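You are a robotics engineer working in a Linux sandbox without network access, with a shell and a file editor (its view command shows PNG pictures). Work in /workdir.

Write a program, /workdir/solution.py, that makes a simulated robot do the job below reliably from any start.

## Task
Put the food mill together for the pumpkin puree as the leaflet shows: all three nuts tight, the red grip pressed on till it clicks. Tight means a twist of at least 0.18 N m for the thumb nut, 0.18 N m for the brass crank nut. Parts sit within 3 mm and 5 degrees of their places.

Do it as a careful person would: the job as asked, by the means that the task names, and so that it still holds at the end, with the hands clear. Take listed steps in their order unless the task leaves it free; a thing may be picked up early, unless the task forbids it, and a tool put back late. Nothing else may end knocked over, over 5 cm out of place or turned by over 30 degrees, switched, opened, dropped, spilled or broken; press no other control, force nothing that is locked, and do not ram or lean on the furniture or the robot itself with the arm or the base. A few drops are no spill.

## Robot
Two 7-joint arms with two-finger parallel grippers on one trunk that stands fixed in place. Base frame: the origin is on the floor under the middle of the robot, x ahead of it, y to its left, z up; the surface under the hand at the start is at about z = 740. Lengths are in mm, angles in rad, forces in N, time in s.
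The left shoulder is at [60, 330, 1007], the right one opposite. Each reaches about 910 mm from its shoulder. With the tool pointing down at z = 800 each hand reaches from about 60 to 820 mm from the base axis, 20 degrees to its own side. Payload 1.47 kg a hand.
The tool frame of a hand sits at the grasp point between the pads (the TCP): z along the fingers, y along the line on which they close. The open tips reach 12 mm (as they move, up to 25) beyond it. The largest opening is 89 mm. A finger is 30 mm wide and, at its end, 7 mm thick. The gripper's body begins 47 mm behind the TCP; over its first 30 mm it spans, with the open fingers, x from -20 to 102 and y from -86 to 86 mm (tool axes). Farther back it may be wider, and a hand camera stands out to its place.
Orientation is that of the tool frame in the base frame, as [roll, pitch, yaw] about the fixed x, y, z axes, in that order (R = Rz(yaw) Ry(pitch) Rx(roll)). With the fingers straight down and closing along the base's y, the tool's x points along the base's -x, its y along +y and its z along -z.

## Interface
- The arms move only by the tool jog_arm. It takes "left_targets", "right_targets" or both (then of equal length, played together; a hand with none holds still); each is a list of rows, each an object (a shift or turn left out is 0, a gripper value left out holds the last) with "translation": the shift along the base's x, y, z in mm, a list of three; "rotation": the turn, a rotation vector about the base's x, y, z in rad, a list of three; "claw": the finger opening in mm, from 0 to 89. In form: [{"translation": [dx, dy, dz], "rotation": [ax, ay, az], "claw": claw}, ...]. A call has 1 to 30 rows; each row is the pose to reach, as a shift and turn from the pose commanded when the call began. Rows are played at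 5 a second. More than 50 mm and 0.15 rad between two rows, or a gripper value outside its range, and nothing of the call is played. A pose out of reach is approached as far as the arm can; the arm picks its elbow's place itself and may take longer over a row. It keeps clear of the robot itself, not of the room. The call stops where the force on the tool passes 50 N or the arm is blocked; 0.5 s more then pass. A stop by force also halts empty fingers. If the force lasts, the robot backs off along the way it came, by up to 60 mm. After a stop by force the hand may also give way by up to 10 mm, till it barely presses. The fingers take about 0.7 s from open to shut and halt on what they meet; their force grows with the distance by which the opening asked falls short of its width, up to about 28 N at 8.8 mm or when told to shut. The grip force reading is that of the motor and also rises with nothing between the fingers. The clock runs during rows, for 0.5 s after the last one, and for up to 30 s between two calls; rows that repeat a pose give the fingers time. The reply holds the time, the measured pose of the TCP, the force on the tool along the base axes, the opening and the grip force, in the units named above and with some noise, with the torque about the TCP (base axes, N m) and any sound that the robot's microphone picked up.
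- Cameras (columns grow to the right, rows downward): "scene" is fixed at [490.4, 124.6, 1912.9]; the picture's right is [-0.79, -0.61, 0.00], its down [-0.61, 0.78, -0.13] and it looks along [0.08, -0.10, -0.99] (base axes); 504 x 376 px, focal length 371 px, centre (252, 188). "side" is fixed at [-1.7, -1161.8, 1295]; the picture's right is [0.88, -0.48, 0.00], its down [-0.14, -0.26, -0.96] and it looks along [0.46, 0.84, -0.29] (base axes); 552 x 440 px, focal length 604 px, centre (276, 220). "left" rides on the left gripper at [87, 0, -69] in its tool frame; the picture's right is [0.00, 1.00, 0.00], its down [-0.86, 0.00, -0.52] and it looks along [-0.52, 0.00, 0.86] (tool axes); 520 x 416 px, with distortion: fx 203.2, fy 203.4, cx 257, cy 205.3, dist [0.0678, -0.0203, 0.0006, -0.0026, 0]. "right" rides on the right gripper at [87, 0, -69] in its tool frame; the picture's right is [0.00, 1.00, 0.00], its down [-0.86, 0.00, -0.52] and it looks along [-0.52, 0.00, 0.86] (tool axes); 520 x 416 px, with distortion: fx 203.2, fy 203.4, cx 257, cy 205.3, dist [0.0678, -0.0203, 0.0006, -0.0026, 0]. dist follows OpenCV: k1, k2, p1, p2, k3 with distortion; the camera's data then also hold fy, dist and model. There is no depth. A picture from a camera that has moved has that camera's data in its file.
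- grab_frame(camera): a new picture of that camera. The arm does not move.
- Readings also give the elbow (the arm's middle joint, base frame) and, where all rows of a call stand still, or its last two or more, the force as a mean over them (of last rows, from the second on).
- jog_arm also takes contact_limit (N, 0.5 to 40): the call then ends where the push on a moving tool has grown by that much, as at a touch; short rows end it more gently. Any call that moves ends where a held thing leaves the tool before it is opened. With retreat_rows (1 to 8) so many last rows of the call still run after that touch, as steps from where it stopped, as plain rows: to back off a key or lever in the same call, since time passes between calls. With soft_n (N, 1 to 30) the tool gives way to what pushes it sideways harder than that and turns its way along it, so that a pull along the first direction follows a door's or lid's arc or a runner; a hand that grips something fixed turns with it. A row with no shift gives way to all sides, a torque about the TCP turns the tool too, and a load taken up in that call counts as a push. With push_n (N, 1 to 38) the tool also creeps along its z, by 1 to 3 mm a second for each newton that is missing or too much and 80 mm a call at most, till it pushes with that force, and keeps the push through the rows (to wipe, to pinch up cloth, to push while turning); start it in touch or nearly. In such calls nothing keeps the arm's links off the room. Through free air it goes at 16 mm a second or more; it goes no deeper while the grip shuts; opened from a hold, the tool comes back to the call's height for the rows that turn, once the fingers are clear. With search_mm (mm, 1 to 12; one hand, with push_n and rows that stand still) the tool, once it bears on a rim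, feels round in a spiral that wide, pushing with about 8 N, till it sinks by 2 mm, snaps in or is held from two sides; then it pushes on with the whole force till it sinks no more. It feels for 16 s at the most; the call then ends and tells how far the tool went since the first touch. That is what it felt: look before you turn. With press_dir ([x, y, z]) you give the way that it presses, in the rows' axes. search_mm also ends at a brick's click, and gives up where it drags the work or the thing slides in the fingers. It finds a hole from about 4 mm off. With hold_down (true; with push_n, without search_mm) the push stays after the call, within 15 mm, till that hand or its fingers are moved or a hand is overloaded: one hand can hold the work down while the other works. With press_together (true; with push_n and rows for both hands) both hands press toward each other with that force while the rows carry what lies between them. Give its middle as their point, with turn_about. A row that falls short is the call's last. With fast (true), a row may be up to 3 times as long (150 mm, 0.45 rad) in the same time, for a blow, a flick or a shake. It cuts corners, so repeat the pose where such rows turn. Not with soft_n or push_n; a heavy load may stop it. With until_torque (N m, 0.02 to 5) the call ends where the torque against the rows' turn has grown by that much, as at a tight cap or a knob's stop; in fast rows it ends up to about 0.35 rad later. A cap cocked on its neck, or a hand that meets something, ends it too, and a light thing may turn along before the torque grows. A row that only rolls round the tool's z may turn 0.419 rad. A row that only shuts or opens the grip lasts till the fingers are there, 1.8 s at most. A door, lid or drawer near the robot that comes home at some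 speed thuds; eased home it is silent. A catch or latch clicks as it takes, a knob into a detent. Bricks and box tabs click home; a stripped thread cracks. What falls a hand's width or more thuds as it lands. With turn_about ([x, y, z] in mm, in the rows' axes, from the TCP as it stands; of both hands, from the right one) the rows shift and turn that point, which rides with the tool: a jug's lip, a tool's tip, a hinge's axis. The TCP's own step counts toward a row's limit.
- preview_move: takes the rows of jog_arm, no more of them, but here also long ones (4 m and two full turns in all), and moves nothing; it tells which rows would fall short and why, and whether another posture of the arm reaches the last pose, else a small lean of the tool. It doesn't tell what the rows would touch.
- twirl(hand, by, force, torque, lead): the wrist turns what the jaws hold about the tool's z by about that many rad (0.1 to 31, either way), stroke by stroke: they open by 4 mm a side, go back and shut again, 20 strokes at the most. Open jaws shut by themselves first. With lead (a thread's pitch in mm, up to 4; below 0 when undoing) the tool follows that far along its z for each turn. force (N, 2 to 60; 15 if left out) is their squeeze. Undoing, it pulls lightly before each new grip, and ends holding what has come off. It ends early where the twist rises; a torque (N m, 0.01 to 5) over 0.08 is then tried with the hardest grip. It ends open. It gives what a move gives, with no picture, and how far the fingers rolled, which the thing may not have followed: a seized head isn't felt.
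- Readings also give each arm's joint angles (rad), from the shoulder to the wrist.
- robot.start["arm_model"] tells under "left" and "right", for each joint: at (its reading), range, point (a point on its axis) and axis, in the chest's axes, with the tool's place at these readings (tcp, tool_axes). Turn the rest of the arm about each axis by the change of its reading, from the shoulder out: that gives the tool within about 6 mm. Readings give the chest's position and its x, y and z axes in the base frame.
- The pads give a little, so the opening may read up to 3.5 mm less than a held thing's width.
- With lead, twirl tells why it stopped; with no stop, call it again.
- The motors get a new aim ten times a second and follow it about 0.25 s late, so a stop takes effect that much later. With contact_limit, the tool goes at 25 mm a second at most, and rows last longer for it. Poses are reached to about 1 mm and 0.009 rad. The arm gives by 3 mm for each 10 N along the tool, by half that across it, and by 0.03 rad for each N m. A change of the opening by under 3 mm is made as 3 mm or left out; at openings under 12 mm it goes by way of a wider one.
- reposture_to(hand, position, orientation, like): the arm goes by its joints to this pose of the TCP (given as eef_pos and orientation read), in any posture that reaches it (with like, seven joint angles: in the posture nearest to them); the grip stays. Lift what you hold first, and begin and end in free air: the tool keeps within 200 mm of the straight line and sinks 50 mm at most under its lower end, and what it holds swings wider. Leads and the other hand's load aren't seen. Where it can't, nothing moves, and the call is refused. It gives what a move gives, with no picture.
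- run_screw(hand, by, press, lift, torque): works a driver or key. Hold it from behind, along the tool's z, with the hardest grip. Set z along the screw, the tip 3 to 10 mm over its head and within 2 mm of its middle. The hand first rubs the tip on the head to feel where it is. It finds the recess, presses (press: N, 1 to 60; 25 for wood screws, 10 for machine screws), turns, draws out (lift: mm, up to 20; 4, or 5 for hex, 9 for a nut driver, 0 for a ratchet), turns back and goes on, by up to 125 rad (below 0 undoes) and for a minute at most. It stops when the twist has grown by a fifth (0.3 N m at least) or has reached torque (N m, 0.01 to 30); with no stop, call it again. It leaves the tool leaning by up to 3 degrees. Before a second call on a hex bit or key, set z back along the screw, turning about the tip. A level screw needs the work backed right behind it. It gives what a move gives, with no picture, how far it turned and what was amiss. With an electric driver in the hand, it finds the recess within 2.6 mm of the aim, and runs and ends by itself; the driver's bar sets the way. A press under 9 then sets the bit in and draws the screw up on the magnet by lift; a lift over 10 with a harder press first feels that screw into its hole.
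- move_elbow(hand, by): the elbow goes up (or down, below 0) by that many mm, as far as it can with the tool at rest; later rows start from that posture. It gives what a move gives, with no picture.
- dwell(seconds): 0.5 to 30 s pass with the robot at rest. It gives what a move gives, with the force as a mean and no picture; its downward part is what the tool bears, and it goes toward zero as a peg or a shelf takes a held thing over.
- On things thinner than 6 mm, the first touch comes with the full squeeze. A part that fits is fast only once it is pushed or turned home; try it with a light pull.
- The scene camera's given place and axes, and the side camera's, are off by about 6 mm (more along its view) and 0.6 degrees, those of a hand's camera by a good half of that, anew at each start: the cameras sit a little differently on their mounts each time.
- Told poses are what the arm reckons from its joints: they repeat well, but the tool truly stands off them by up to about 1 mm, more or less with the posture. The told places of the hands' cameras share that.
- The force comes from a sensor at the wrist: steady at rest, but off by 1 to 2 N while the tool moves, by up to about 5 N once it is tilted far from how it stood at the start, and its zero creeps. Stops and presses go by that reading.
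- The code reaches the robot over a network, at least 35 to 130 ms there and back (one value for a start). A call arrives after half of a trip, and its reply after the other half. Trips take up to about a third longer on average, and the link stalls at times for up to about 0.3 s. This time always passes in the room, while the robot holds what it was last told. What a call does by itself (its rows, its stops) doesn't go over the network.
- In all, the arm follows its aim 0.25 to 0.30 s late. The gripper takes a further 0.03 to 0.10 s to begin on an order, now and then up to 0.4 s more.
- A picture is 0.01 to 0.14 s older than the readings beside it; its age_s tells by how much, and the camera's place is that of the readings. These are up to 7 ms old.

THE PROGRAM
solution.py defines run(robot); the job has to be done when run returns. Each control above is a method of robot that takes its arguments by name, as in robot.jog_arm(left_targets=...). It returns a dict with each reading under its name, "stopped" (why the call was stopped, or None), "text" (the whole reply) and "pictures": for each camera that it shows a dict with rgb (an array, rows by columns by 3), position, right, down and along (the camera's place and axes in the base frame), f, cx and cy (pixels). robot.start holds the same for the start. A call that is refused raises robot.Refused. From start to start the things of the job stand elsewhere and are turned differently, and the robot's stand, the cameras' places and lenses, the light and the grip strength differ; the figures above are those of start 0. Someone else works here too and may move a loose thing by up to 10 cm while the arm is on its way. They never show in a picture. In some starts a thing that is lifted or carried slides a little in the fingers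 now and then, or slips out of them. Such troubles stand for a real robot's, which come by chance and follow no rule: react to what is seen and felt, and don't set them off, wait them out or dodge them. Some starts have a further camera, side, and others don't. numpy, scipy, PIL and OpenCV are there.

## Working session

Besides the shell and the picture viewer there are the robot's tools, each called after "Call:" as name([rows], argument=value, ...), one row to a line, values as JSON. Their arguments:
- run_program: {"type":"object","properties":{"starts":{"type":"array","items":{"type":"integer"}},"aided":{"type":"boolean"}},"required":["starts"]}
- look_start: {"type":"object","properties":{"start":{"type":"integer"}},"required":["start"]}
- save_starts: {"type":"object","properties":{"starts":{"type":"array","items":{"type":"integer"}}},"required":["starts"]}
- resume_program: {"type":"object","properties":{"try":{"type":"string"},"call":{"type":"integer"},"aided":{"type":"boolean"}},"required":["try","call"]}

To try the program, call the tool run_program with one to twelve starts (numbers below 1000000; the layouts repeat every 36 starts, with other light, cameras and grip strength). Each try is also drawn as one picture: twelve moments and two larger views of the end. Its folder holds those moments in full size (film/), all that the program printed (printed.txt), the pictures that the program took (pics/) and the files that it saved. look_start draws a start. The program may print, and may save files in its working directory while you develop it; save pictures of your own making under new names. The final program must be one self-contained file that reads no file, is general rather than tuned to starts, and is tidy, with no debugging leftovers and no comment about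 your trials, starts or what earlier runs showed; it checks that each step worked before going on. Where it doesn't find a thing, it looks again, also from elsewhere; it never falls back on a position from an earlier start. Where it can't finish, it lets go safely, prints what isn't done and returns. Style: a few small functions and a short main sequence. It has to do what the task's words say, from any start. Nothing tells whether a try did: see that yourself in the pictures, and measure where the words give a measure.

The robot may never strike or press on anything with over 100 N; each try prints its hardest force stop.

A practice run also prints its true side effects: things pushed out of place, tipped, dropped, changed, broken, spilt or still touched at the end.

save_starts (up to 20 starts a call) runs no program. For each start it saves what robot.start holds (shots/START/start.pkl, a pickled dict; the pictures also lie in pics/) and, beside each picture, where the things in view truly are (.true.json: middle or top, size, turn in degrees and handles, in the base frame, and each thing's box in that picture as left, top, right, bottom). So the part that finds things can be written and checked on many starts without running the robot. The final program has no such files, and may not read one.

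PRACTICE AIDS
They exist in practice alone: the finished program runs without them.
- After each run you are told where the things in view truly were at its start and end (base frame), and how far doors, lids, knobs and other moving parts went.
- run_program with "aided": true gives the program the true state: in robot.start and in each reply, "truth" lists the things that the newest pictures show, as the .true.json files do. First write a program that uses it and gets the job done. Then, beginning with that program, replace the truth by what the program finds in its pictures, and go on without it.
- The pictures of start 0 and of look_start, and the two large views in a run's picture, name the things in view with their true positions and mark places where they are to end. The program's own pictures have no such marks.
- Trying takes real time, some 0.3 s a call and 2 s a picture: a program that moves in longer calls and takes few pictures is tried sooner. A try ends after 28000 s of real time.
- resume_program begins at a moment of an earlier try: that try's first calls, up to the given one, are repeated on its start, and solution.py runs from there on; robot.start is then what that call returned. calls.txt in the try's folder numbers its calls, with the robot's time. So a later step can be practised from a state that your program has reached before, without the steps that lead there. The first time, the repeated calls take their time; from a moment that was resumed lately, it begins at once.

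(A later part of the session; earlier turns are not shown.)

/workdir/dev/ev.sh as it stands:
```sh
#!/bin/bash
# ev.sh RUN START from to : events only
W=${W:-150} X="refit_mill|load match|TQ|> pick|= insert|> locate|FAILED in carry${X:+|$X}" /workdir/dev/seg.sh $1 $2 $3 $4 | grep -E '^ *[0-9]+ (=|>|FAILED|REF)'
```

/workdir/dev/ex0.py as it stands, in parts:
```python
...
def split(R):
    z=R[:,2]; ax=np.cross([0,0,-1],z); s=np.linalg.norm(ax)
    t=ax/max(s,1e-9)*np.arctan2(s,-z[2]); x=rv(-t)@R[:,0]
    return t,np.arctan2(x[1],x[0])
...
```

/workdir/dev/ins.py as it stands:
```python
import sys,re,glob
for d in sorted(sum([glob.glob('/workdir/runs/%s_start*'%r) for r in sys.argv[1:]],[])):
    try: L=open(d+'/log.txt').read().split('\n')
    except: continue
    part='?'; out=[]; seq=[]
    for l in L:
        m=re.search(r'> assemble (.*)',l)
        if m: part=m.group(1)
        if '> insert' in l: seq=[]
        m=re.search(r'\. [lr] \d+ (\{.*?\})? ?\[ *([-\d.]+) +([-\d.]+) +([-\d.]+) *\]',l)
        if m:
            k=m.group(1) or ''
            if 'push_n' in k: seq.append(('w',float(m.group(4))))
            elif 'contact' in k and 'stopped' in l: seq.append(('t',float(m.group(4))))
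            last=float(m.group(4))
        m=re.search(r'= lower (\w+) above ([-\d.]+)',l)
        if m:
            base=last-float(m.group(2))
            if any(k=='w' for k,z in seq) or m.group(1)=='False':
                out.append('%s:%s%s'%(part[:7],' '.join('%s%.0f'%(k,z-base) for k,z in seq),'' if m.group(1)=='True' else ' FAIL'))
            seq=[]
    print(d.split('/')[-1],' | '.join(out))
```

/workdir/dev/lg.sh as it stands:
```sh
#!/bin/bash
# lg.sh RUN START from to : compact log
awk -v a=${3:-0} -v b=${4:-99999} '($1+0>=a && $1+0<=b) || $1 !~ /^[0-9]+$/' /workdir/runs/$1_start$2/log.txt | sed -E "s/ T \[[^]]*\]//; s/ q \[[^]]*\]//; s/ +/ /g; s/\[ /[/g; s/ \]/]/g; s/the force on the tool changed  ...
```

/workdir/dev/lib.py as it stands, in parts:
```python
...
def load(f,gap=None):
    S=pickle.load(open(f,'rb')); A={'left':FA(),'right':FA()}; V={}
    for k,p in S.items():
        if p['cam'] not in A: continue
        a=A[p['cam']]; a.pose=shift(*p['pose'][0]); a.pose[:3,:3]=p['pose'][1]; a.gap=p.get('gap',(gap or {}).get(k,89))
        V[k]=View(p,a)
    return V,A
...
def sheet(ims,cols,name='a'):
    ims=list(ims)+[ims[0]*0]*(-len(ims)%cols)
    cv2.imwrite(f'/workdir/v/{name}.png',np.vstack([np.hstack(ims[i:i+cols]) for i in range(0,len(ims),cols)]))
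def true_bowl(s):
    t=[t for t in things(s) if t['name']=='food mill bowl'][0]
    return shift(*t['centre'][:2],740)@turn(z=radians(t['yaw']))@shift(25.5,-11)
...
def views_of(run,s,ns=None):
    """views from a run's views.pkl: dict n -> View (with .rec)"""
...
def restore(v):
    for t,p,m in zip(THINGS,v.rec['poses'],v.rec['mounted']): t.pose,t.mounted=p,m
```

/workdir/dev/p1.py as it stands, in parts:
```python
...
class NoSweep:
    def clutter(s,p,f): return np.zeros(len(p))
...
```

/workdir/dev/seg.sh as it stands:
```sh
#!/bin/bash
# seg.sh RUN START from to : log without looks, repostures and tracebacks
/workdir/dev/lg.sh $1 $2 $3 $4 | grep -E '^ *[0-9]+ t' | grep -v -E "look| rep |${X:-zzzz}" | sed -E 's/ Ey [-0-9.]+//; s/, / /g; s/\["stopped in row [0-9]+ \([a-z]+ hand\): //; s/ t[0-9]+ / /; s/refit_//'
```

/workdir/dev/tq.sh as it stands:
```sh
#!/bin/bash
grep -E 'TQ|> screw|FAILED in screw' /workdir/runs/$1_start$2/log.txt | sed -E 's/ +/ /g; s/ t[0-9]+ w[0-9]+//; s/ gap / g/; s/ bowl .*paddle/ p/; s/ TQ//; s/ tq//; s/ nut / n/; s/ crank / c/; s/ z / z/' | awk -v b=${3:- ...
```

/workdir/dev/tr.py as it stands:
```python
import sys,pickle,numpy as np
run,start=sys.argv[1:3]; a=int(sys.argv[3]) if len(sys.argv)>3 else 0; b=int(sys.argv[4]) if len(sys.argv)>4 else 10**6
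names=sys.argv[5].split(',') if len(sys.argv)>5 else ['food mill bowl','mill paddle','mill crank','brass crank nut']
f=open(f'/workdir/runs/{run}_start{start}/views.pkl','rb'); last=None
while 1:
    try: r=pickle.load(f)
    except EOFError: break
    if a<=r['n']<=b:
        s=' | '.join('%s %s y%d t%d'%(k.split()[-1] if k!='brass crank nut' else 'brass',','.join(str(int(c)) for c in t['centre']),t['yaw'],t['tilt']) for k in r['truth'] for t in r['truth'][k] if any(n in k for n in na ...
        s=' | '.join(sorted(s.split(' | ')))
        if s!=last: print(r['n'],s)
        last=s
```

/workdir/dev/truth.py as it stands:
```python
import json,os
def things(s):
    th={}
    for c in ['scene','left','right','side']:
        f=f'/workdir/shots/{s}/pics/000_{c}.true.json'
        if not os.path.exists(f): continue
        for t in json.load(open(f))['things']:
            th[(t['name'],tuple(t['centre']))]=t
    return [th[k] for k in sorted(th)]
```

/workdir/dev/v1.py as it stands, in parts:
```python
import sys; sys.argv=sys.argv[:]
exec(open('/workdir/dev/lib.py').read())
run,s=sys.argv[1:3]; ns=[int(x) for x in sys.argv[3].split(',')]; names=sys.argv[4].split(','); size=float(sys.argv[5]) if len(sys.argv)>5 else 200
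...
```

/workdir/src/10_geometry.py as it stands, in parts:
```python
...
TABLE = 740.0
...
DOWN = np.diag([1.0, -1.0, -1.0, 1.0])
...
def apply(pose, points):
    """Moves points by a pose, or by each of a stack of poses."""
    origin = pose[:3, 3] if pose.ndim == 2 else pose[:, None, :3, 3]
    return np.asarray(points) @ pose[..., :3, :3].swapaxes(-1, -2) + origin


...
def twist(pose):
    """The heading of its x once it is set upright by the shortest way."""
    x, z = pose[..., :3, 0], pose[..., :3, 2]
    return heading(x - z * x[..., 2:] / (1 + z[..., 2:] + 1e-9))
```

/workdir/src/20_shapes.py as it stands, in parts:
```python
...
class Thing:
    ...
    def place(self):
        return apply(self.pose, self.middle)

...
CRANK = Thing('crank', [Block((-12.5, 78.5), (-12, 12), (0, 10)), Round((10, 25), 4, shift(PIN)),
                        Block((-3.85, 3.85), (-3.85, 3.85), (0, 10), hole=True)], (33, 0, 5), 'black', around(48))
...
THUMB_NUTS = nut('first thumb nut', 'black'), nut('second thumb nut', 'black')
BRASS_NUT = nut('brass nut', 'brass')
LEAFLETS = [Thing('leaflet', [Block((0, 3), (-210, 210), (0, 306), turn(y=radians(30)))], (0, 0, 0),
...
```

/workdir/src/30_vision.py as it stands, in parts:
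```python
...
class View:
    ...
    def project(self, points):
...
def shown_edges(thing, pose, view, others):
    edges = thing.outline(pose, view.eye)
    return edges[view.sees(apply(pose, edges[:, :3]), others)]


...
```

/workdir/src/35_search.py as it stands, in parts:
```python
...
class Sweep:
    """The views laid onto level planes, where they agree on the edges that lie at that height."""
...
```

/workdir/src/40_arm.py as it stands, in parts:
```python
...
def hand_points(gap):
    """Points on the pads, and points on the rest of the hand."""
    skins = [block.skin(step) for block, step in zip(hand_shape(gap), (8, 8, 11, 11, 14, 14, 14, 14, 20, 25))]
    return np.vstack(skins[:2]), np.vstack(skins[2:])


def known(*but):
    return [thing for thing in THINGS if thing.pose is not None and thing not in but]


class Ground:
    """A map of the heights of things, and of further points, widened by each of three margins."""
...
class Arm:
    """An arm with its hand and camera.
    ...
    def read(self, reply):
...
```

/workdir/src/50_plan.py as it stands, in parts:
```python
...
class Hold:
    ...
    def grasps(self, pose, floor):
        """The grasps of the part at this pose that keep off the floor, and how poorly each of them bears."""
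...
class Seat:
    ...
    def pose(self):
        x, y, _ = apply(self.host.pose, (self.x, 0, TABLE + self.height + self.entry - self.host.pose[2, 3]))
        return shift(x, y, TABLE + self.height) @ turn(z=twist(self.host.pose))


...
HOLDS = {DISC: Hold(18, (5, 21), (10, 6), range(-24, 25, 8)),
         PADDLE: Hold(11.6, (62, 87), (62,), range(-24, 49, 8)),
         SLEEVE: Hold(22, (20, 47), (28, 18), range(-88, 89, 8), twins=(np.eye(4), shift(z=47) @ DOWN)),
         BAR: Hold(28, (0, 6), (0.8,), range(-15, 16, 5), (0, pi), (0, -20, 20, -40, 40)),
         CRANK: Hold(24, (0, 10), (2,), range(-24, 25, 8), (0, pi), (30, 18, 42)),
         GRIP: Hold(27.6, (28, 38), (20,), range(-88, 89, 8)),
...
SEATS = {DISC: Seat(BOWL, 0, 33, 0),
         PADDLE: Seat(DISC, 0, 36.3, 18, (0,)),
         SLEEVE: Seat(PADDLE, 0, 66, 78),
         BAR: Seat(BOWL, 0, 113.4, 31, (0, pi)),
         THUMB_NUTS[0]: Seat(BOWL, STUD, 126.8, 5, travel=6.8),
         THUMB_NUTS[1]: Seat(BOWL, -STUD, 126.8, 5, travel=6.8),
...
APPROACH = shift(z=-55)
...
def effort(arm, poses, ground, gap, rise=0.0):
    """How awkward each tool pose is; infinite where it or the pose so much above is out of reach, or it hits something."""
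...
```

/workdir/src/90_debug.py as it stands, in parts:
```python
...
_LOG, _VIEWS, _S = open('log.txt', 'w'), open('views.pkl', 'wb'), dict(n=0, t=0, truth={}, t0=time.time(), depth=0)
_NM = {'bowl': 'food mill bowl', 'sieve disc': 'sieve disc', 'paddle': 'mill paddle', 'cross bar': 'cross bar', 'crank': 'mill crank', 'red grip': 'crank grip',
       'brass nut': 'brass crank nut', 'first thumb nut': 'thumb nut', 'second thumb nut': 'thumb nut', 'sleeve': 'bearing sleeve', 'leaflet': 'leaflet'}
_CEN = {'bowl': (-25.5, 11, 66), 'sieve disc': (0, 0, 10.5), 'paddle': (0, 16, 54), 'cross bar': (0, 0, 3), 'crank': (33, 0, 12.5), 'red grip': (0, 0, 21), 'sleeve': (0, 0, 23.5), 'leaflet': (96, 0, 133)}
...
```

```bash
cd /workdir && W=130 X='refit_mill|load match|TQ' dev/seg.sh 024 45 476 489; grep -E '^ *(47[7-9]|48[0-4]) t.* rep' runs/024_start45/log.txt | sed -E 's/ T \[[^]]*\]//; s/ +/ /g' | cut -c1-170; python3 dev/tr.py 024 45 465 650 'bowl,crank,paddle' | cut -c1-200; grep TQ runs/024_start45/log.txt | tail -4 | cut -c1-140;  W=130 X='refit_mill|load match|TQ' dev/seg.sh 024 45 606 612
```

```text
 476 = part True m0.58/219 crank [658.9 8.2 872.9] y-92.7 t4.9 ERR [0.9 1.2 -1.1] (y-93 t2)
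 476 = set_crank SET
 477 . l 2 [589.9 -40.2 980.1] [-179.7 -25.7 -0.1] F [0.9 -1.1 -0.2] g 88.3 
 484 . r 2 [622.5 -82.5 913.6] [-174. -68.2 51.9] F [-0.5 0.1 0.1] g 30.4 
 485 = part True m0.55/122 crank [677.4 10.7 872.3] y-61.2 t5.7 ERR [0.4 -0.3 -0.7] (y-62 t5)
 486 . r 27 {cl: 4} [693.9 -33.4 892.6] [-172.7 -68.9 82.2] F [-0.6 0.1 0.0] g 30.4 
 487 . r 2 [694. -33.5 892.6] [-172.7 -68.9 82.2] F [-0.4 0.7 0.0] g 8.1 
 487 > screw left arc 25 pitch 0
 489 . l 3 [660.3 42.5 936.4] [-180. 0. 19.8] F [0.6 -0.9 0.0] g 42.8 
 478 t764 w1331 . l rep [ 310. 330.5 1060.2] [179.9 -0.3 -0.1] F [1.0, -0.9, 0.1] g 88.3 q [ 0. -0.8 -0. 2.4 0. 1.5 -0. ] Ey 330.0 
 479 t766 w1333 . r rep [ 467. -206.1 1005.2] [-161.1 -28.7 23. ] F [-0.6, 0.4, 0.0] g 42.5 q [ 0.2 -0.4 -0. 2.5 0.6 0.8 -0.8] Ey -345.1 
 480 t768 w1336 . r rep [ 544.7 -143.4 968.5] [-160.5 -48.3 33.1] F [-0.4, -0.3, -0.4] g 42.5 q [ 0.2 -0.1 -0. 2.4 1.3 0.6 -1.6] Ey -325.1 
 481 t770 w1337 . r rep [ 584.2 -112.7 950.7] [-164.1 -58.6 39.7] F [-0.4, -0.1, -0.1] g 42.5 q [ 0.3 0.1 -0. 2.2 1.7 0.7 -2. ] Ey -311.0 
 482 t771 w1339 . r rep [603.3 -96.8 941.5] [-168.1 -63.5 45. ] F [-0.6, 0.2, 0.0] g 42.5 q [ 0.3 0.2 -0. 2.2 1.8 0.7 -2.2] Ey -303.9 
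 483 t775 w1346 . r rep [623.1 -81.5 932.6] [-174. -68.2 51.8] F [-0.3, 0.1, -0.1] g 42.5 q [-0.9 1.1 1.2 2.2 -0.9 -0.2 -0.4] Ey -518.0 
469 bowl 674,65,806 y-94 t0 | brass 660,40,887 y48 t1 | crank 658,7,874 y-93 t2 | grip 771,279,753 y-129 t83 | paddle 675,39,830 y-93 t1
485 bowl 674,65,806 y-94 t0 | brass 661,40,886 y76 t0 | crank 677,11,873 y-62 t5 | grip 771,279,753 y-129 t83 | paddle 675,46,830 y-65 t0
490 bowl 674,65,806 y-94 t0 | brass 661,40,886 y77 t0 | crank 677,11,873 y-61 t5 | grip 771,279,753 y-129 t83 | paddle 674,46,830 y-64 t0
607 bowl 674,65,806 y-94 t0 | brass 662,39,881 y-23 t2 | crank 677,10,874 y-62 t3 | grip 771,279,753 y-129 t83 | paddle 674,47,830 y-64 t2
620 bowl 678,59,806 y-86 t0 | brass 667,33,880 y-12 t1 | crank 688,9,875 y-51 t1 | grip 771,279,753 y-129 t83 | paddle 678,43,830 y-53 t1
632 bowl 678,59,806 y-86 t0 | brass 667,33,880 y-12 t1 | crank 688,9,875 y-51 t1 | grip 695,-18,935 y155 t1 | paddle 678,43,830 y-53 t1
634 bowl 678,59,806 y-86 t0 | brass 667,33,880 y-12 t1 | crank 688,9,875 y-51 t1 | grip 696,-21,916 y155 t1 | paddle 678,43,830 y-53 t1
639 bowl 678,59,806 y-86 t0 | brass 667,34,880 y-10 t0 | crank 689,9,875 y-49 t0 | grip 683,-39,873 y132 t79 | paddle 678,43,830 y-51 t0
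 597 t928 w1830     TQ 39.12 tq 0.07 gap 24.5 z 885.6 nut 43 bowl -94 [674.0, 65.0] paddle -64 crank -62
 599 t929 w1835     TQ 39.53 tq 0.10 gap 24.5 z 885.3 nut 20 bowl -94 [674.0, 65.0] paddle -64 crank -62
 601 t930 w1841     TQ 39.93 tq 0.11 gap 23.9 z 884.9 nut -2 bowl -94 [674.0, 65.0] paddle -64 crank -62
 603 t932 w1848     TQ 40.32 tq 0.34 gap 24.5 z 884.7 nut -24 bowl -94 [674.0, 65.0] paddle -65 crank -62
 606 . l 4 [663. 40.9 937.5] [-179.9 0.2 19.8] F [0.9 -1.0 0.3] g 36.3 
 607 = part True m0.59/59 brass nut [663. 40.2 879.3] y-93.1 t0.1 ERR [1. 1.2 -1.7] (y-23 t2)
 607 = screw None brass nut
 608 . l 2 [662.7 41. 959.6] [-179.9 0.1 19.8] F [1.1 -0.7 0.4] g 36.3 
 610 . r 4 [692.8 -31.9 894.2] [-173.1 -69.1 82.7] F [-2.0 1.4 3.7] g 25.7 
 611 . r 5 [693.8 -85.5 912.1] [-173. -68.8 82.3] F [-0.7 0.2 -0.3] g 26.0 
 611 = assemble DONE brass nut
 611 > assemble red grip
 611 > locate red grip
 612 . r 2 [693.7 -85.1 928.7] [-173. -68.8 82.4] F [-0.8 0.0 0.1] g 26.0 
```

```bash
cd /workdir && python3 dev/ins.py 024 | cut -c1-900; dev/ev.sh 024 52 30 130 | grep -v 'find 0' | cut -c1-150| head -50
```

```text
024_start37 
024_start40 sleeve:t55 w45 t-2 | cross b:t9 w1 | second :t5 t5 w1
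024_start43 sleeve:t57 w57 w53 t-0 | second :t5 t5 w-2 | crank:t6 w-2 | brass n:t5 t3 w-0
024_start45 cross b:t15 w9 t-1
024_start46 
024_start52 paddle: FAIL | paddle: FAIL | paddle: FAIL | paddle: FAIL | paddle: FAIL | paddle: FAIL | paddle: FAIL | paddle: FAIL | paddle: FAIL | paddle: FAIL | paddle: FAIL | paddle: FAIL | sleeve:t57 w50 t-0 | cross b:t8 w8 w8 w9 w9 w9 w9 w9 w9 w8 w8 w8 w8 w8 w8 w8 w8 FAIL | cross b:t8 w8 w9 w9 w9 w9 w9 w9 w9 w9 w9 w9 w9 w9 w9 w9 w9 FAIL | cross b:t8 w8 w9 w8 w8 w9 w8 w8 w8 w8 w9 w9 w8 w8 w8 w9 w8 FAIL
024_start63 
024_start70 red gri:t12 w12 w12 w12 w12 w12 w10 t-2
 38 = calibrate True [0.7 -1.4 2.5] [0.1 -0.1 -0.1] bowl [635.5 -91.2 806.] y-86.7 t0.0 ERR [-1.5 -0.2 -0.] (y-87 t0)
 38 = find_wall 496
 38 > assemble sieve disc
 43 = stand_upright sieve disc [455.1 12.4 750.1] y-1.8 t0.0 ERR [-0.9 0.4 0.1] (y-92 t0)
 43 = plan_carry 0.69 right lean 8>8 yaw 43>18 goal [626. -117.3 773.]
 50 = pick m0.41 gap 17.6 sieve disc [455.5 12.6 750.5] y-1.8 t0.0 ERR [-0.5 0.6 0.5] (y-92 t0)
 50 > insert 
 57 = load from [-2.8 0. 37.2] moved [0.8 -1. 0.5] [0.2 0.4 0.1] sieve disc [627.6 -117.8 875.5] y-26.8 t0.4 ERR [0.6 1.2 -0.5] (y-117 t0)
 59 = load from [-2. -0.9 37.7] moved [-0.2 -0.1 0.4] [-0. -0. -0.] sieve disc [627.5 -116.2 788.6] y-26.7 t0.2 ERR [0.5 0.8 -0.4] (y-117 t
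 61 = lower True above -0.9
 64 = part True m0.58/82 sieve disc [626.5 -116.3 783.5] y-86.8 t0.1 ERR [0.5 0.7 -0.5] (y-117 t0)
 64 = sits True sieve disc
 64 = assemble DONE sieve disc
 64 > assemble paddle
 70 = stand_upright paddle [564. -355.6 793.9] y157.0 t0.0 ERR [-11. 0.4 -8.1] (y-163 t0)
 70 = plan_carry 0.58 right lean 0>0 yaw -128>-12 goal [626.5 -116.3 776.3]
 75 = pick m0.42 gap 12.0 paddle [565.9 -356.2 795.] y164.1 t0.0 ERR [-9.1 -0.2 -7.] (y-163 t0)
 75 > insert 
 80 = load from [-0.3 0.1 86.4] moved [1. -1.4 0.1] [1. 0.7 -0.2] paddle [642. -114.5 918.9] y-86.5 t1.1 ERR [3. -7.5 -7.1] (y-54 t0)
 80 = part True m0.60/35 sieve disc [626.3 -116.3 783.5] y-86.7 t0.0 ERR [0.3 0.7 -0.5] (y-117 t0)
 82 = load from [0.6 -1.4 86.4] moved [-0.2 -0.2 0.2] [0.1 -0.3 -0.3] paddle [642.4 -116. 854.2] y-86.7 t0.5 ERR [3.4 -8. -7.8] (y-54 t1)
 82 = part True m0.62/46 sieve disc [626.6 -116.7 783.6] y-86.7 t0.2 ERR [0.6 0.3 -0.4] (y-117 t0)
 84 = lower False above -7.1
 86 = load from [0.4 -1.6 86.6] moved [0.1 0.2 0.3] [-0. -0.3 -0.9] paddle [643. -115.1 868.4] y-85.3 t0.3 ERR [3. -7.1 -7.6] (y-54 t1)
 86 = part True m0.60/42 sieve disc [627.3 -116.6 783.6] y-86.8 t0.1 ERR [0.3 1.4 -0.4] (y-117 t0)
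 88 = load from [0.5 -1.4 87.] moved [-0.6 -0.2 0.3] [0.1 -0.7 0.5] paddle [643.8 -116.3 853.8] y-87.3 t0.6 ERR [3.8 -7.3 -8.2] (y-55 t2)
 88 = part True m0.61/43 sieve disc [627.7 -116.6 783.6] y-86.7 t0.1 ERR [0.7 1.4 -0.4] (y-117 t0)
 90 = lower False above -7.4
 92 = load from [-0. -1.6 87.2] moved [-0.1 0.1 0.1] [-0. 0.1 0.4] paddle [642.6 -115.5 869.] y-87.2 t0.2 ERR [3.6 -7.5 -8.] (y-55 t1)
 92 = part True m0.57/42 sieve disc [627.6 -116.7 783.5] y-86.7 t0.1 ERR [-0.4 0.3 -0.5] (y-117 t0)
 94 = load from [-0.2 -1.5 87.3] moved [0.3 -0.2 0.] [0.1 -0. 1.1] paddle [644.1 -116.3 854.4] y-87.9 t0.3 ERR [3.1 -8.3 -8.6] (y-54 t2)
 94 = part True m0.52/43 sieve disc [627.8 -116.8 783.5] y-86.7 t0.0 ERR [-0.2 0.2 -0.5] (y-117 t0)
 96 = lower False above -7.7
 97 FAILED in insert the paddle does not go onto its seat
 98 > set_down 
 103 = load from [0.1 -1.7 87.3] moved [-0.5 1.5 -0.] [-1.4 -0.6 0.5] paddle [565.8 -355.3 819.6] y163.8 t1.6 ERR [-9.2 -0.3 -8.4] (y-162 t
 117 = stand_upright paddle [562.3 -354.6 794.] y156.3 t0.0 ERR [-11.7 0.4 -8.] (y-162 t0)
 117 = plan_carry 0.57 right lean 0>0 yaw -129>-12 goal [627.3 -116.6 776.3]
 122 = pick m0.40 gap 12.0 paddle [563. -354.7 794.4] y158.5 t0.0 ERR [-11. 0.3 -7.6] (y-162 t0)
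 122 > insert 
 127 = load from [0.1 0.8 87.2] moved [0.4 -1.8 0.2] [1.6 0.3 -0.] paddle [643. -116.1 918.6] y-86.7 t1.4 ERR [4. -9.1 -8.4] (y-47 t0)
 127 = part True m0.64/36 sieve disc [628.4 -116.9 783.5] y-86.7 t0.0 ERR [0.4 1.1 -0.5] (y-117 t0)
 129 = load from [0.5 -1. 87.4] moved [0.3 -0.2 0.3] [0.1 -0. -0.3] paddle [644.7 -115.5 854.1] y-86.3 t0.2 ERR [3.7 -8.5 -7.9] (y-47 t1)
 129 = part True m0.59/46 sieve disc [628.5 -117.1 783.5] y-86.8 t0.1 ERR [0.5 0.9 -0.5] (y-117 t0)
```

```bash
cd /workdir && grep -E '^ *(3[0-4][0-9]) t' runs/024_start52/log.txt | grep -vE 'look|refit_mill|load match' | sed -E "s/ q \[.*//; s/ +/ /g; s/ t[0-9]+ w[0-9]+//; s/, / /g; s/\{'push_n': 4\}/P/; s/\{'contact_limit': 4\}/C/" | cut -c1-150 | awk '$1>=310 && $1<=345'; python3 dev/tr.py 024 52 300 381 'bowl,disc,paddle,bar,sleeve' | cut -c1-200
```

```text
 311 . l 17 C [559.1 311.7 779.4] [-179.8 -0.2 -17.9] F [0.6 0.3 0.8] T [-0.07 0.1 -0.01] g 46.1
 312 . l 2 [559.7 311.8 779.9] [-179.8 -0.2 -17.8] F [1.0 0.5 1.6] T [-0.02 0.1 0.01] g 28.0
 312 = pick m0.70 gap 28.0 cross bar [597.5 299.9 756.7] y162.0 t0.0 ERR [-1.5 -0.1 -1.3] (y-18 t0)
 312 > insert 
 313 . l 3 [559.4 312. 860.8] [-179.8 -0.1 -17.9] F [0.7 0.4 -0.8] T [-0.07 0.15 -0.01] g 28.0
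 314 . l rep [623.9 -77.5 941.8] [-179.6 0.2 -86.3] F [0.8 0.6 -0.6] T [-0.08 0.14 -0.01] g 28.0
 315 . l 2 [624.2 -76.4 936. ] [179.9 -0.6 -86.9] F [0.6 0.7 -0.8] T [-0.09 0.1 0.0] g 28.0
 316 = refit_load from [39.5 -0.1 26.4] moved [1.2 0.4 0.1] [-0.1 -0.2 -0.4] cross bar [ 626.2 -117.3 913. ] y93.3 t0.5 ERR [-0.8 -0.3 -1. ] (y-87 t0)
 317 . l 11 C [624.5 -76.8 916.5] [-179.7 -0.2 -86.9] F [0.9 0.2 -0.7] T [-0.02 0.15 0.0] g 28.0
 318 = refit_load from [40.7 0.2 26.4] moved [ 0. 0.5 -0.1] [-0.1 -0.1 0. ] cross bar [ 626.1 -117.6 893.3] y93.3 t0.3 ERR [-0.9 -0.6 -1.7] (y-87 t0)
 319 . l 2 [624.1 -76.6 916.2] [-179.4 -0.5 -86.9] F [0.8 0.5 -1.1] T [-0.06 0.14 -0.01] g 28.0
 320 . l 14 C [624. -76.4 887.5] [-179.4 -0.6 -86.9] F [0.8 0.5 0.7] T [-0.08 0.1 0.01] g 28.0
 321 . l 6 P [624.3 -76.6 887.4] [-179.2 -1. -86.9] F [0.6 1.0 4.0] T [-0.22 0.05 -0.01] g 28.0
 322 . l 6 P [626.2 -76.2 887.8] [175.4 -1.3 -86.8] F [1.8 -0.1 4.5] T [-0.24 0.05 0.04] g 28.0
 323 . l 6 P [625.8 -77. 888. ] [175.5 -1.2 -86.8] F [2.3 0.9 3.9] T [-0.23 0.03 0.02] g 28.0
 324 . l 6 P [626.1 -77.2 888.1] [175.4 -1. -86.8] F [1.2 4.1 4.6] T [-0.2 0.05 0.09] g 28.0
 325 . l 6 P [625.5 -77.3 888.3] [175.4 -0.8 -86.8] F [1.7 4.4 6.2] T [-0.16 0.08 -0.05] g 28.0
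 326 . l 6 P [625.5 -75.7 888.2] [174.6 -1.1 -86.8] F [6.1 -1.2 3.4] T [-0.2 -0.03 -0.04] g 28.0
 327 . l 16 P [625.3 -75.7 888.3] [174.6 -1. -86.7] F [7.3 0.6 3.1] T [-0.23 -0.04 -0.03] g 28.0
 328 . l 16 P [625.3 -75.7 888.3] [174.6 -1. -86.7] F [7.3 0.4 3.2] T [-0.2 -0.06 -0.01] g 28.0
 329 . l 6 P [624. -76.7 887.6] [174.7 -1.3 -86.9] F [5.3 -0.9 3.3] T [-0.25 0.03 0.09] g 28.0
 330 . l 6 P [624. -77.2 887.5] [174.9 -1.2 -86.9] F [5.3 1.7 4.3] T [-0.18 0.02 0.08] g 28.0
 331 . l 6 P [622.5 -77.1 887.9] [174.8 -1.1 -86.7] F [3.5 2.7 4.9] T [-0.22 0.09 0.16] g 28.0
 332 . l 6 P [622.6 -75.3 887.7] [174. -1.3 -86.7] F [7.4 -0.8 3.0] T [-0.2 0.04 0.23] g 28.0
 333 . l 6 P [622.5 -75.4 887.6] [174.1 -1.3 -86.7] F [8.2 0.4 3.8] T [-0.21 0.01 0.17] g 28.0
 334 . l 6 P [622.8 -76. 887.5] [174.1 -1.3 -86.7] F [7.4 3.4 4.6] T [-0.24 -0.02 0.14] g 28.0
 335 . l 6 P [619.1 -76.1 887.7] [173.8 -1. -86.8] F [2.7 3.8 5.8] T [-0.13 0.09 -0.05] g 28.0
 336 . l 6 P [618.7 -74.4 887.8] [173.3 -1.3 -86.6] F [4.1 -0.6 3.4] T [-0.25 0.05 0.11] g 28.0
 336 = lower False above 8.4
 337 . l 5 [616.5 -72.4 890.9] [172.9 -0.7 -86.8] F [4.6 -0.1 -1.8] T [-0.18 0.04 0.21] g 28.0
 338 = refit_load from [40.7 0.7 26.3] moved [-0.2 -0. -0.2] [0.1 0.5 0. ] cross bar [ 615.3 -113.4 868.6] y93.3 t7.4 ERR [-0.7 0.6 -1.4] (y-87 t7)
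 339 . l 9 C [614.6 -75.5 918.1] [-179.8 0. -86.8] F [0.8 0.6 -0.5] T [-0.08 0.13 0.0] g 28.0
 340 = refit_load from [40.6 0.7 26.1] moved [ 0.5 -0.1 -0.1] [-0.1 -0. 0.1] cross bar [ 616.4 -116.5 895.1] y93.3 t0.2 ERR [-0.6 -0.5 -0.9] (y-87 t0)
 341 . l 2 [613.5 -74.5 916.3] [-179.8 0. -86.3] F [0.7 0.5 -0.8] T [-0.06 0.12 0.0] g 28.0
 342 . l 14 C [614.6 -75.2 887.4] [-179.6 -0.2 -86.3] F [0.6 0.9 0.6] T [-0.1 0.1 0.0] g 28.0
 343 . l 6 P [614.1 -74.9 887.4] [-179.5 -0.1 -86.3] F [0.6 1.0 4.1] T [-0.19 0.1 0.0] g 28.0
 344 . l 6 P [616.7 -74.3 888.3] [173.2 -0.2 -86.3] F [1.4 0.1 3.9] T [-0.26 0.02 0.04] g 28.0
 345 . l 6 P [616.6 -74.7 888.4] [173.2 -0.1 -86.2] F [2.5 0.9 4.6] T [-0.21 0.09 0.02] g 28.0
300 bar 599,300,758 y-18 t0 | bowl 637,-91,806 y-87 t0 | disc 629,-118,784 y-117 t0 | paddle 644,-117,830 y-86 t0 | sleeve 630,-118,830 y15 t0
316 bar 627,-117,914 y-87 t0 | bowl 637,-91,806 y-87 t0 | disc 629,-118,784 y-117 t0 | paddle 644,-117,830 y-86 t0 | sleeve 630,-118,830 y15 t0
318 bar 627,-117,895 y-87 t0 | bowl 637,-91,806 y-87 t0 | disc 629,-118,784 y-117 t0 | paddle 644,-117,830 y-86 t0 | sleeve 630,-118,830 y15 t0
338 bar 616,-114,870 y-87 t7 | bowl 628,-89,806 y-87 t1 | disc 619,-116,784 y-117 t1 | paddle 634,-115,831 y-86 t1 | sleeve 619,-116,830 y15 t1
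340 bar 617,-116,896 y-87 t0 | bowl 627,-89,806 y-86 t0 | disc 619,-115,784 y-117 t0 | paddle 634,-115,830 y-86 t0 | sleeve 619,-116,830 y15 t0
360 bar 608,-113,868 y-85 t10 | bowl 618,-87,806 y-85 t0 | disc 610,-114,784 y-116 t0 | paddle 624,-112,831 y-85 t1 | sleeve 610,-113,830 y16 t1
362 bar 606,-113,892 y-86 t0 | bowl 616,-87,806 y-86 t0 | disc 608,-114,784 y-116 t0 | paddle 623,-113,830 y-85 t0 | sleeve 608,-114,830 y16 t0
```

```bash
cd /workdir && W=170 X='refit_mill|load match|TQ' dev/seg.sh 024 46 140 182 | cut -c1-170; echo; W=170 X='refit_mill|load match|TQ' dev/seg.sh 024 40 440 532 | grep -E 'find|plan|cl: 4|FAILED in pick' | cut -c1-150; python3 dev/tr.py 024 46 100 182 'thumb,bowl' | cut -c1-200
```

```text
 141 . r 3 [489.7 -90.3 812.2] [179.8 -40. 39.9] F [0.8 0.9 0.7] g 42.4 
 143 . r 17 {cl: 4} [516.5 -67.1 769.1] [-179.5 -40.1 39.5] F [0.3 0.3 0.6] g 42.4 
 144 . r 2 [516.3 -67.1 769.1] [-179.5 -40.1 39.5] F [0.4 0.3 0.7] g 0.0 
 144 FAILED in pick the fingers missed the first thumb nut
 144 FAILED in carry the fingers missed the first thumb nut
 145 . l 4 [310. 330.1 1060.2] [180. -0.2 0.2] F [-0.1 0.0 0.1] g 64.4 
 146 . r 4 [516.3 -67.1 769.2] [-179.5 -40.1 39.5] F [0.3 0.4 0.7] g 18.1 
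 147 . r 4 [516.4 -67.6 866.] [-179.6 -40.1 39.5] F [0.5 0.5 0.6] g 18.1 
 150 . r 2 [596. -141.1 931.5] [-179.8 -26.1 -0.1] F [0.5 0.8 0.8] g 88.7 
 153 > locate first thumb nut
 157 = find 0.64 first thumb nut [602. -118.3 754.2] y-7.7 t27.2 ERR [-2. 0.7 7.2] (y120 t0)
 157 = stand_upright first thumb nut [602. -118.3 754.2] y-7.7 t27.2 ERR [-2. 0.7 7.2] (y120 t0)
 157 = plan_carry none
 161 = plan_carry none
 161 = plan_carry none
 161 FAILED in carry the first thumb nut lies where no hand can take it
 162 . l 4 [310.2 330. 1060.2] [180. -0.2 0.2] F [-0.4 0.0 0.1] g 82.5 
 163 . r 4 [399.6 79.8 931.9] [-179.9 -25.7 0.] F [0.3 0.6 0.8] g 88.7 
 164 . r 2 [399.8 80.3 957.] [-179.9 -25.7 0.] F [0.7 0.6 0.7] g 88.7 
 167 . r 2 [594.8 -140.1 931.1] [-179.6 -25.6 -0.1] F [1.1 0.8 0.8] g 88.7 
 170 > locate first thumb nut
 174 = find 0.70 first thumb nut [603.9 -118.5 753.7] y1.6 t20.5 ERR [-0.1 0.5 6.7] (y120 t0)
 174 = stand_upright first thumb nut [603.9 -118.5 753.7] y1.6 t20.5 ERR [-0.1 0.5 6.7] (y120 t0)
 174 = plan_carry none
 178 = plan_carry none
 178 = plan_carry none
 178 FAILED in carry the first thumb nut lies where no hand can take it
 179 . l 4 [310. 329.6 1060.3] [-180. -0.2 0.2] F [-0.2 -0.3 0.3] g 88.7 
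 180 . r 4 [399.9 80.1 931.1] [179.9 -25.8 0.1] F [0.6 0.1 0.4] g 88.7 
 181 . r 2 [399.1 80. 957.1] [179.9 -25.8 0.1] F [0.6 0.6 0.9] g 88.7 

 440 . l 17 {cl: 4} [657.6 289.2 776.1] [177.3 -2.9 123.7] F [0.2 0.9 0.8] g 42.2 TOUCH
 440 FAILED in pick the fingers do not get round the crank
 460 = find 0.59 crank [655.6 293.2 753.8] y123.6 t4.5 ERR [0.6 0.2 -2.2] (y124 t4)
 460 = plan_carry 5.56 left lean 5>0 yaw 124>-95 goal [612.8 -7.5 863.5]
 464 = plan_carry 6.04 left lean 5>0 yaw 124>-95 goal [438. 32.9 740.]
 464 = plan_carry 6.04 left lean 5>0 yaw 124>-95 goal [438. 32.9 740.]
 470 . l 17 {cl: 4} [657.2 288.7 777.] [177.5 -3.2 123.4] F [-0.2 0.5 1.1] g 41.9 TOUCH
 470 FAILED in pick the fingers do not get round the crank
 490 = find 0.58 crank [655.5 293.3 753.8] y123.5 t4.5 ERR [0.5 0.3 -2.2] (y124 t4)
 490 = plan_carry 7.56 left lean 4>0 yaw 123>-95 goal [612.8 -7.6 863.5]
 494 = plan_carry 8.04 left lean 4>0 yaw 123>-95 goal [438. 32.9 740.]
 494 = plan_carry 8.04 left lean 4>0 yaw 123>-95 goal [438. 32.9 740.]
 502 . l 17 {cl: 4} [657. 289.5 777.2] [177.5 -2.9 123.7] F [0.1 0.8 1.0] g 41.6 TOUCH
 502 FAILED in pick the fingers do not get round the crank
 522 = find 0.59 crank [655.5 293.3 754.2] y123.4 t4.5 ERR [0.5 0.3 -1.8] (y124 t4)
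 522 = plan_carry 9.57 left lean 4>0 yaw 123>-95 goal [612.9 -7.9 863.5]
 526 = plan_carry 10.05 left lean 4>0 yaw 123>-95 goal [438. 32.9 740.]
 526 = plan_carry 10.05 left lean 4>0 yaw 123>-95 goal [438. 32.9 740.]
 532 . l 17 {cl: 4} [657.3 288.8 777.] [177.4 -2.9 123.6] F [-0.1 1.2 1.7] g 41.9 TOUCH
 532 FAILED in pick the fingers do not get round the crank
101 bowl 677,-35,806 y-90 t0 | nut 525,-62,747 y124 t0 | nut 550,-303,755 y105 t0
151 bowl 677,-35,806 y-90 t0 | nut 550,-303,755 y105 t0 | nut 604,-119,747 y120 t0
```

```bash
cd /workdir && export OMP_NUM_THREADS=1 && W=170 X='refit_mill|load match|TQ' dev/seg.sh 024 46 130 141 | cut -c1-170; grep look runs/024_start46/log.txt | awk '$1>130 && $1<160{printf "%s ",$1}'; echo; grep look runs/024_start40/log.txt | awk '$1>425 && $1<472{printf "%s ",$1}'; cat > dev/v2.py <<'EOF'
exec(open('/workdir/dev/lib.py').read())
# v2.py run:start:n:name:size ...  (crop round the thing's true place)
NM={'BOWL':'food mill bowl','DISC':'sieve disc','PADDLE':'mill paddle','BAR':'cross bar','CRANK':'mill crank','GRIP':'crank grip','BRASS_NUT':'brass crank nut','SLEEVE':'bearing sleeve','0':'thumb nut','1':'thumb nut'}
ims=[]
for a in sys.argv[1:]:
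    run,s,n,name,size=a.split(':'); n=int(n); size=float(size)
    v=views_of(run,s,[n])[n]; restore(v)
    if ',' in name: c=np.array(eval(name),float); t=None
    else:
        t=globals()[name] if name in globals() else THUMB_NUTS[int(name)]
        T=v.rec['truth'][NM[name]]; c=np.array(min(T,key=lambda x:norm(np.array(x['centre'])-(t.place if t.pose is not None else 0)))['centre'])
    u=v.project(c); k=400/size; A=np.array([[k,0,200-u[0]*k],[0,k,200-u[1]*k]])
    im=cv2.warpAffine(v.lens['rgb'][...,::-1],A,(400,400),flags=cv2.INTER_CUBIC)
    if t is not None and t.pose is not None:
        for q in v.project(apply(t.pose,shown_edges(t,t.pose,v,known(t))[:,:3]))*k+A[:,2]: cv2.circle(im,tuple(np.round(q*8).astype(int)),8,(0,255,0),-1,cv2.LINE_AA,3)
    cv2.putText(im,a,(5,15),0,.5,(0,255,255)); ims.append(im)
sheet(ims,min(len(ims),3))
EOF
```

```text
 130 . l 4 [665.3 -18.2 880.3] [179.5 4.9 90.3] F [-0.2 -0.1 0.2] g 46.4 
 130 = insert 
 131 . l 5 [664.9 -17.9 925.6] [179.5 4.9 90.3] F [0.0 -0.3 0.2] g 46.4 
 132 = part True m0.57/135 cross bar [666.1 -61.4 856.4] y-89.9 t0.3 ERR [1.1 -1.4 -0.6] (y90 t0)
 132 = sits True cross bar
 132 = assemble DONE cross bar
 132 > assemble first thumb nut
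 132 > locate first thumb nut
 133 . l 2 [665.4 -17.7 947.9] [179.4 4.9 90.3] F [-0.3 0.1 0.4] g 46.4 
 136 . r 2 [454.4 -141.7 932.] [-179.9 -26. -0.2] F [0.7 0.9 0.8] g 88.3 
 139 = find 0.74 first thumb nut [524.5 -61.3 744.9] y-5.2 t1.7 ERR [-0.5 0.7 -2.1] (y124 t0)
 139 = stand_upright first thumb nut [524.5 -61.3 744.8] y-5.2 t0.0 ERR [-0.5 0.7 -2.2] (y124 t0)
 139 = plan_carry 1.70 right lean 40>40 yaw 40>15 goal [665.9 -166.9 866.8]
 139 > pick first thumb nut
 141 . r 3 [489.7 -90.3 812.2] [179.8 -40. 39.9] F [0.8 0.9 0.7] g 42.4 
132 137 139 142 151 153 155 157 159 
427 429 434 436 439 447 449 451 453 458 460 462 464 469 
```

```bash
cd /workdir && export OMP_NUM_THREADS=1 && python3 dev/v2.py 024:46:142:0:200 024:46:155:604,-119,747:250 024:46:157:604,-119,747:250 024:40:434:CRANK:200 024:40:436:CRANK:200 024:40:439:CRANK:330; grep -E '^ *14[0-4] t' runs/024_start46/log.txt | cut -c1-110
```

```text
 140 t263 w429     . r rep  [490.  -90.7 864.3] [179.9 -40.   40.1] F [0.8, 0.5, 0.8] T [-0.17, 0.16, 0.04] g 
 141 t264 w431     . r 3  [489.7 -90.3 812.2] [179.8 -40.   39.9] F [0.8, 0.9, 0.7] T [-0.2, 0.15, 0.02] g 42.
 142 t264 w432     look right
 143 t268 w435     . r 17 {'contact_limit': 4} [516.5 -67.1 769.1] [-179.5  -40.1   39.5] F [0.3, 0.3, 0.6] T 
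 144 t270 w437     . r 2  [516.3 -67.1 769.1] [-179.5  -40.1   39.5] F [0.4, 0.3, 0.7] T [-0.15, 0.1, 0.02] g 
 144 t270 w437     FAILED in pick the fingers missed the first thumb nut
 144 t270 w437    FAILED in carry the fingers missed the first thumb nut
```

View /workdir/v/a.png

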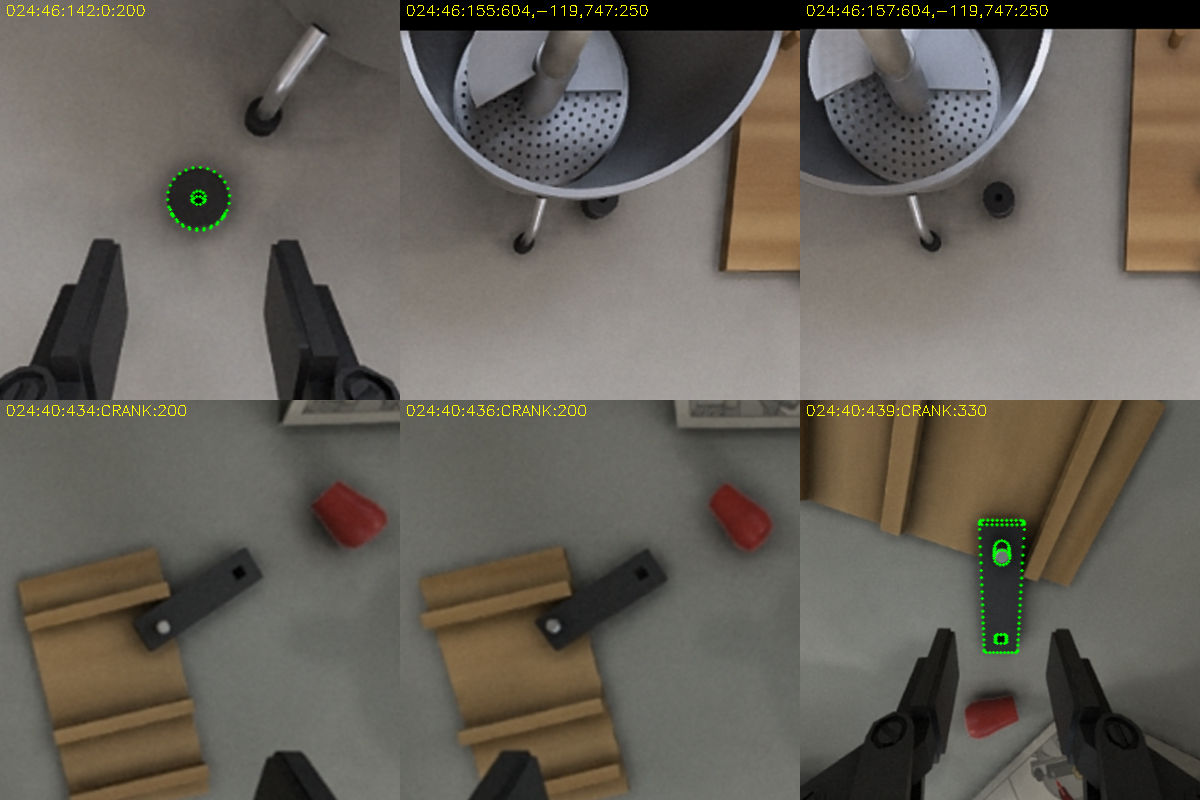

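```bash
cd /workdir && export OMP_NUM_THREADS=1 && cat dev/p1.py | head -40; cat > dev/p3.py <<'EOF'
exec(open('/workdir/dev/lib.py').read())
def mkarms(s,wall=None):
    st=pickle.load(open(f'/workdir/shots/{s%36}/start.pkl','rb')); rb=types.SimpleNamespace(start=st)
    arms=Arm(rb,'left'),Arm(rb,'right'); arms[0].other,arms[1].other=arms[1],arms[0]
    for a in arms: a.wall=wall or 600
    return arms
if __name__=='__main__':
    V=views_of('024',40,[434,436,439]); restore(V[439]); arms=mkarms(40,596)
    part=CRANK; views=[V[434],V[436]]
    sweep=Sweep(views,(part.place[:2]-90,part.place[:2]+90),known())
    hold=HOLDS[part]; ground=Ground(known(part)); floor=max(apply(part.pose,part.points)[:,2].min(),TABLE)
    G,C=map(np.array,zip(*hold.grasps(part.pose,floor))); H=part.pose@G; goal=SEATS[part].pose
    cl=sweep.clutter(apply(H,hand_points(hold.opening)[0]),floor); a=arms[0]
    e1=effort(a,H,ground,hold.opening,40); e2=effort(a,H@APPROACH,ground,hold.opening,40); e3=effort(a,goal@G,ground,hold.opening,46)
    for i in range(len(G)): print(G[i][:3,3].round(0),'%.2f cl %.2f e %.2f %.2f %.2f'%(C[i],cl[i],e1[i],e2[i],e3[i]), np.degrees(twist(G[i]@DOWN)).round())
EOF
python3 dev/p3.py | grep -v 'inf' ; grep find_wall runs/024_start40/log.txt
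```

```text
exec(open('/workdir/dev/lib.py').read())
exec(open('/workdir/dev/t6.py').read().split("def prep")[0].split('\n',1)[1])
class R: pass
class NoSweep:
    def clutter(s,p,f): return np.zeros(len(p))
def setup(s,rng):
    r=R(); r.start=pickle.load(open(f'/workdir/shots/{s}/start.pkl','rb')); arms=[Arm(r,'left'),Arm(r,'right')]
    arms[0].other,arms[1].other=arms[::-1]
    T=things(s); BOWL.pose=true_bowl(s); used=[]
    for a in arms: a.wall=BOWL.pose[1,3]+600
    for t in PARTS:
        x=[x for x in T if x['name']==NM[t.name] and x not in used][0]; used.append(x)
        A=turn(z=radians(x['yaw'])) if x['tilt']<3 else turn(z=rng.uniform(0,7))@turn(y=radians(x['tilt']))@turn(z=rng.uniform(0,7))
        M=shift(*x['centre'])@A@shift(*-np.array(CEN.get(t.name,(0,0,7.5))))
        t.pose=shift(z=max(0,740-apply(M,t.points)[:,2].min()))@M
    y0=BOWL.pose[1,3]+25; LEAFLETS[0].pose=shift(BOWL.pose[0,3]+160 if s!=35 else 775,y0); LEAFLETS[1].pose=shift(BOWL.pose[0,3]+168 if s!=35 else 783,y0-625)
    return arms
def desc(c,part):
    if len(c)<2: return 'NONE'
    q,arm,g,goal=c
    return '%s%.1f(%d>%d)'%(arm.side[0].upper(),q,np.degrees(tilt(part.pose@g@DOWN)),np.degrees(tilt(goal@g@DOWN)))
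if __name__=='__main__':
  for s in map(int,sys.argv[1:]):
    arms=setup(s,np.random.default_rng(s)); t0=time.time(); o=[]
    for t in (DISC,PADDLE,SLEEVE,BAR,*THUMB_NUTS,CRANK,BRASS_NUT,GRIP):
        se=SEATS[t]; goals=np.array([se.pose@turn(z=a) for a in se.spins]); d=t.name.split()[-1][:3]+' '
        for k in range(3):
            c=plan_carry(arms,t,goals,se.entry+25,NoSweep(),[]); d+=desc(c,t)
            if c[0]<3.5: break
            for tip in (0,t.tips[-1]):
                G=stopovers(t,tip,NoSweep()); c=plan_carry(arms,t,G,40,NoSweep(),[]) if len(G) and (tip or t is not GRIP) else (np.inf,)
                if c[0]<4: break
            d+='/via%d '%tip+desc(c,t)+' '
            if len(c)<2: d+='!!!!!'; break
            t.pose=c[3]
        t.pose=se.pose
        if 'nut' in t.name:
            w,arc,a=max(((*turning_arc(a,t,Ground(known(t))),a) for a in arms),key=lambda x:x[0]); d+=' arc%s%d/%d'%(a.side[0],len(arc),np.degrees(tilt(arc[0]@DOWN))+.5)
            t.pose=se.home
        if t is BRASS_NUT:
[22. -0. 30.] 1.16 cl 0.24 e 1.06 0.62 0.98 -0.0
[26.  0. 30.] 1.11 cl 0.27 e 1.31 0.75 0.74 180.0
[14. -0. 30.] 1.16 cl 0.23 e 1.63 1.05 0.73 180.0
[38.  0. 30.] 1.16 cl 0.31 e 1.29 0.74 0.74 180.0
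[32. -0. 29.] 0.78 cl 0.29 e 0.82 0.42 0.52 -0.0
[20.  0. 29.] 0.83 cl 0.24 e 0.84 0.42 0.49 -0.0
[44.  0. 29.] 0.83 cl 0.31 e 0.79 0.41 0.56 -0.0
[28.  0. 29.] 0.78 cl 0.27 e 1.04 0.50 0.51 180.0
[16.  0. 29.] 0.83 cl 0.23 e 1.06 0.50 0.51 180.0
[40.  0. 29.] 0.83 cl 0.32 e 1.02 0.50 0.51 180.0
[30. -0. 27.] 0.33 cl 0.27 e 0.74 0.34 0.22 -0.0
[18. -0. 27.] 0.38 cl 0.23 e 0.76 0.35 0.52 -0.0
[42.  0. 27.] 0.38 cl 0.30 e 0.71 0.34 0.24 -0.0
[30. -0. 27.] 0.33 cl 0.27 e 0.82 0.28 0.32 180.0
[18. -0. 27.] 0.38 cl 0.23 e 0.84 0.28 0.61 180.0
[42.  0. 27.] 0.38 cl 0.30 e 0.80 0.28 0.34 180.0
[28.  0. 29.] 0.78 cl 0.27 e 0.72 0.43 0.28 0.0
[16.  0. 29.] 0.83 cl 0.23 e 0.74 0.43 0.28 0.0
[40.  0. 29.] 0.83 cl 0.32 e 0.70 0.42 0.28 0.0
[32. -0. 29.] 0.78 cl 0.29 e 0.65 0.22 0.48 180.0
[20.  0. 29.] 0.83 cl 0.24 e 0.67 0.22 0.44 180.0
[44.  0. 29.] 0.83 cl 0.31 e 0.64 0.22 0.51 180.0
[26.  0. 30.] 1.11 cl 0.27 e 0.76 0.54 0.37 0.0
[14. -0. 30.] 1.16 cl 0.23 e 0.78 0.55 0.37 0.0
[38.  0. 30.] 1.16 cl 0.31 e 0.74 0.54 0.37 0.0
[22. -0. 30.] 1.16 cl 0.24 e 0.65 0.28 0.79 180.0
  37 t53 w90  = find_wall 595
```

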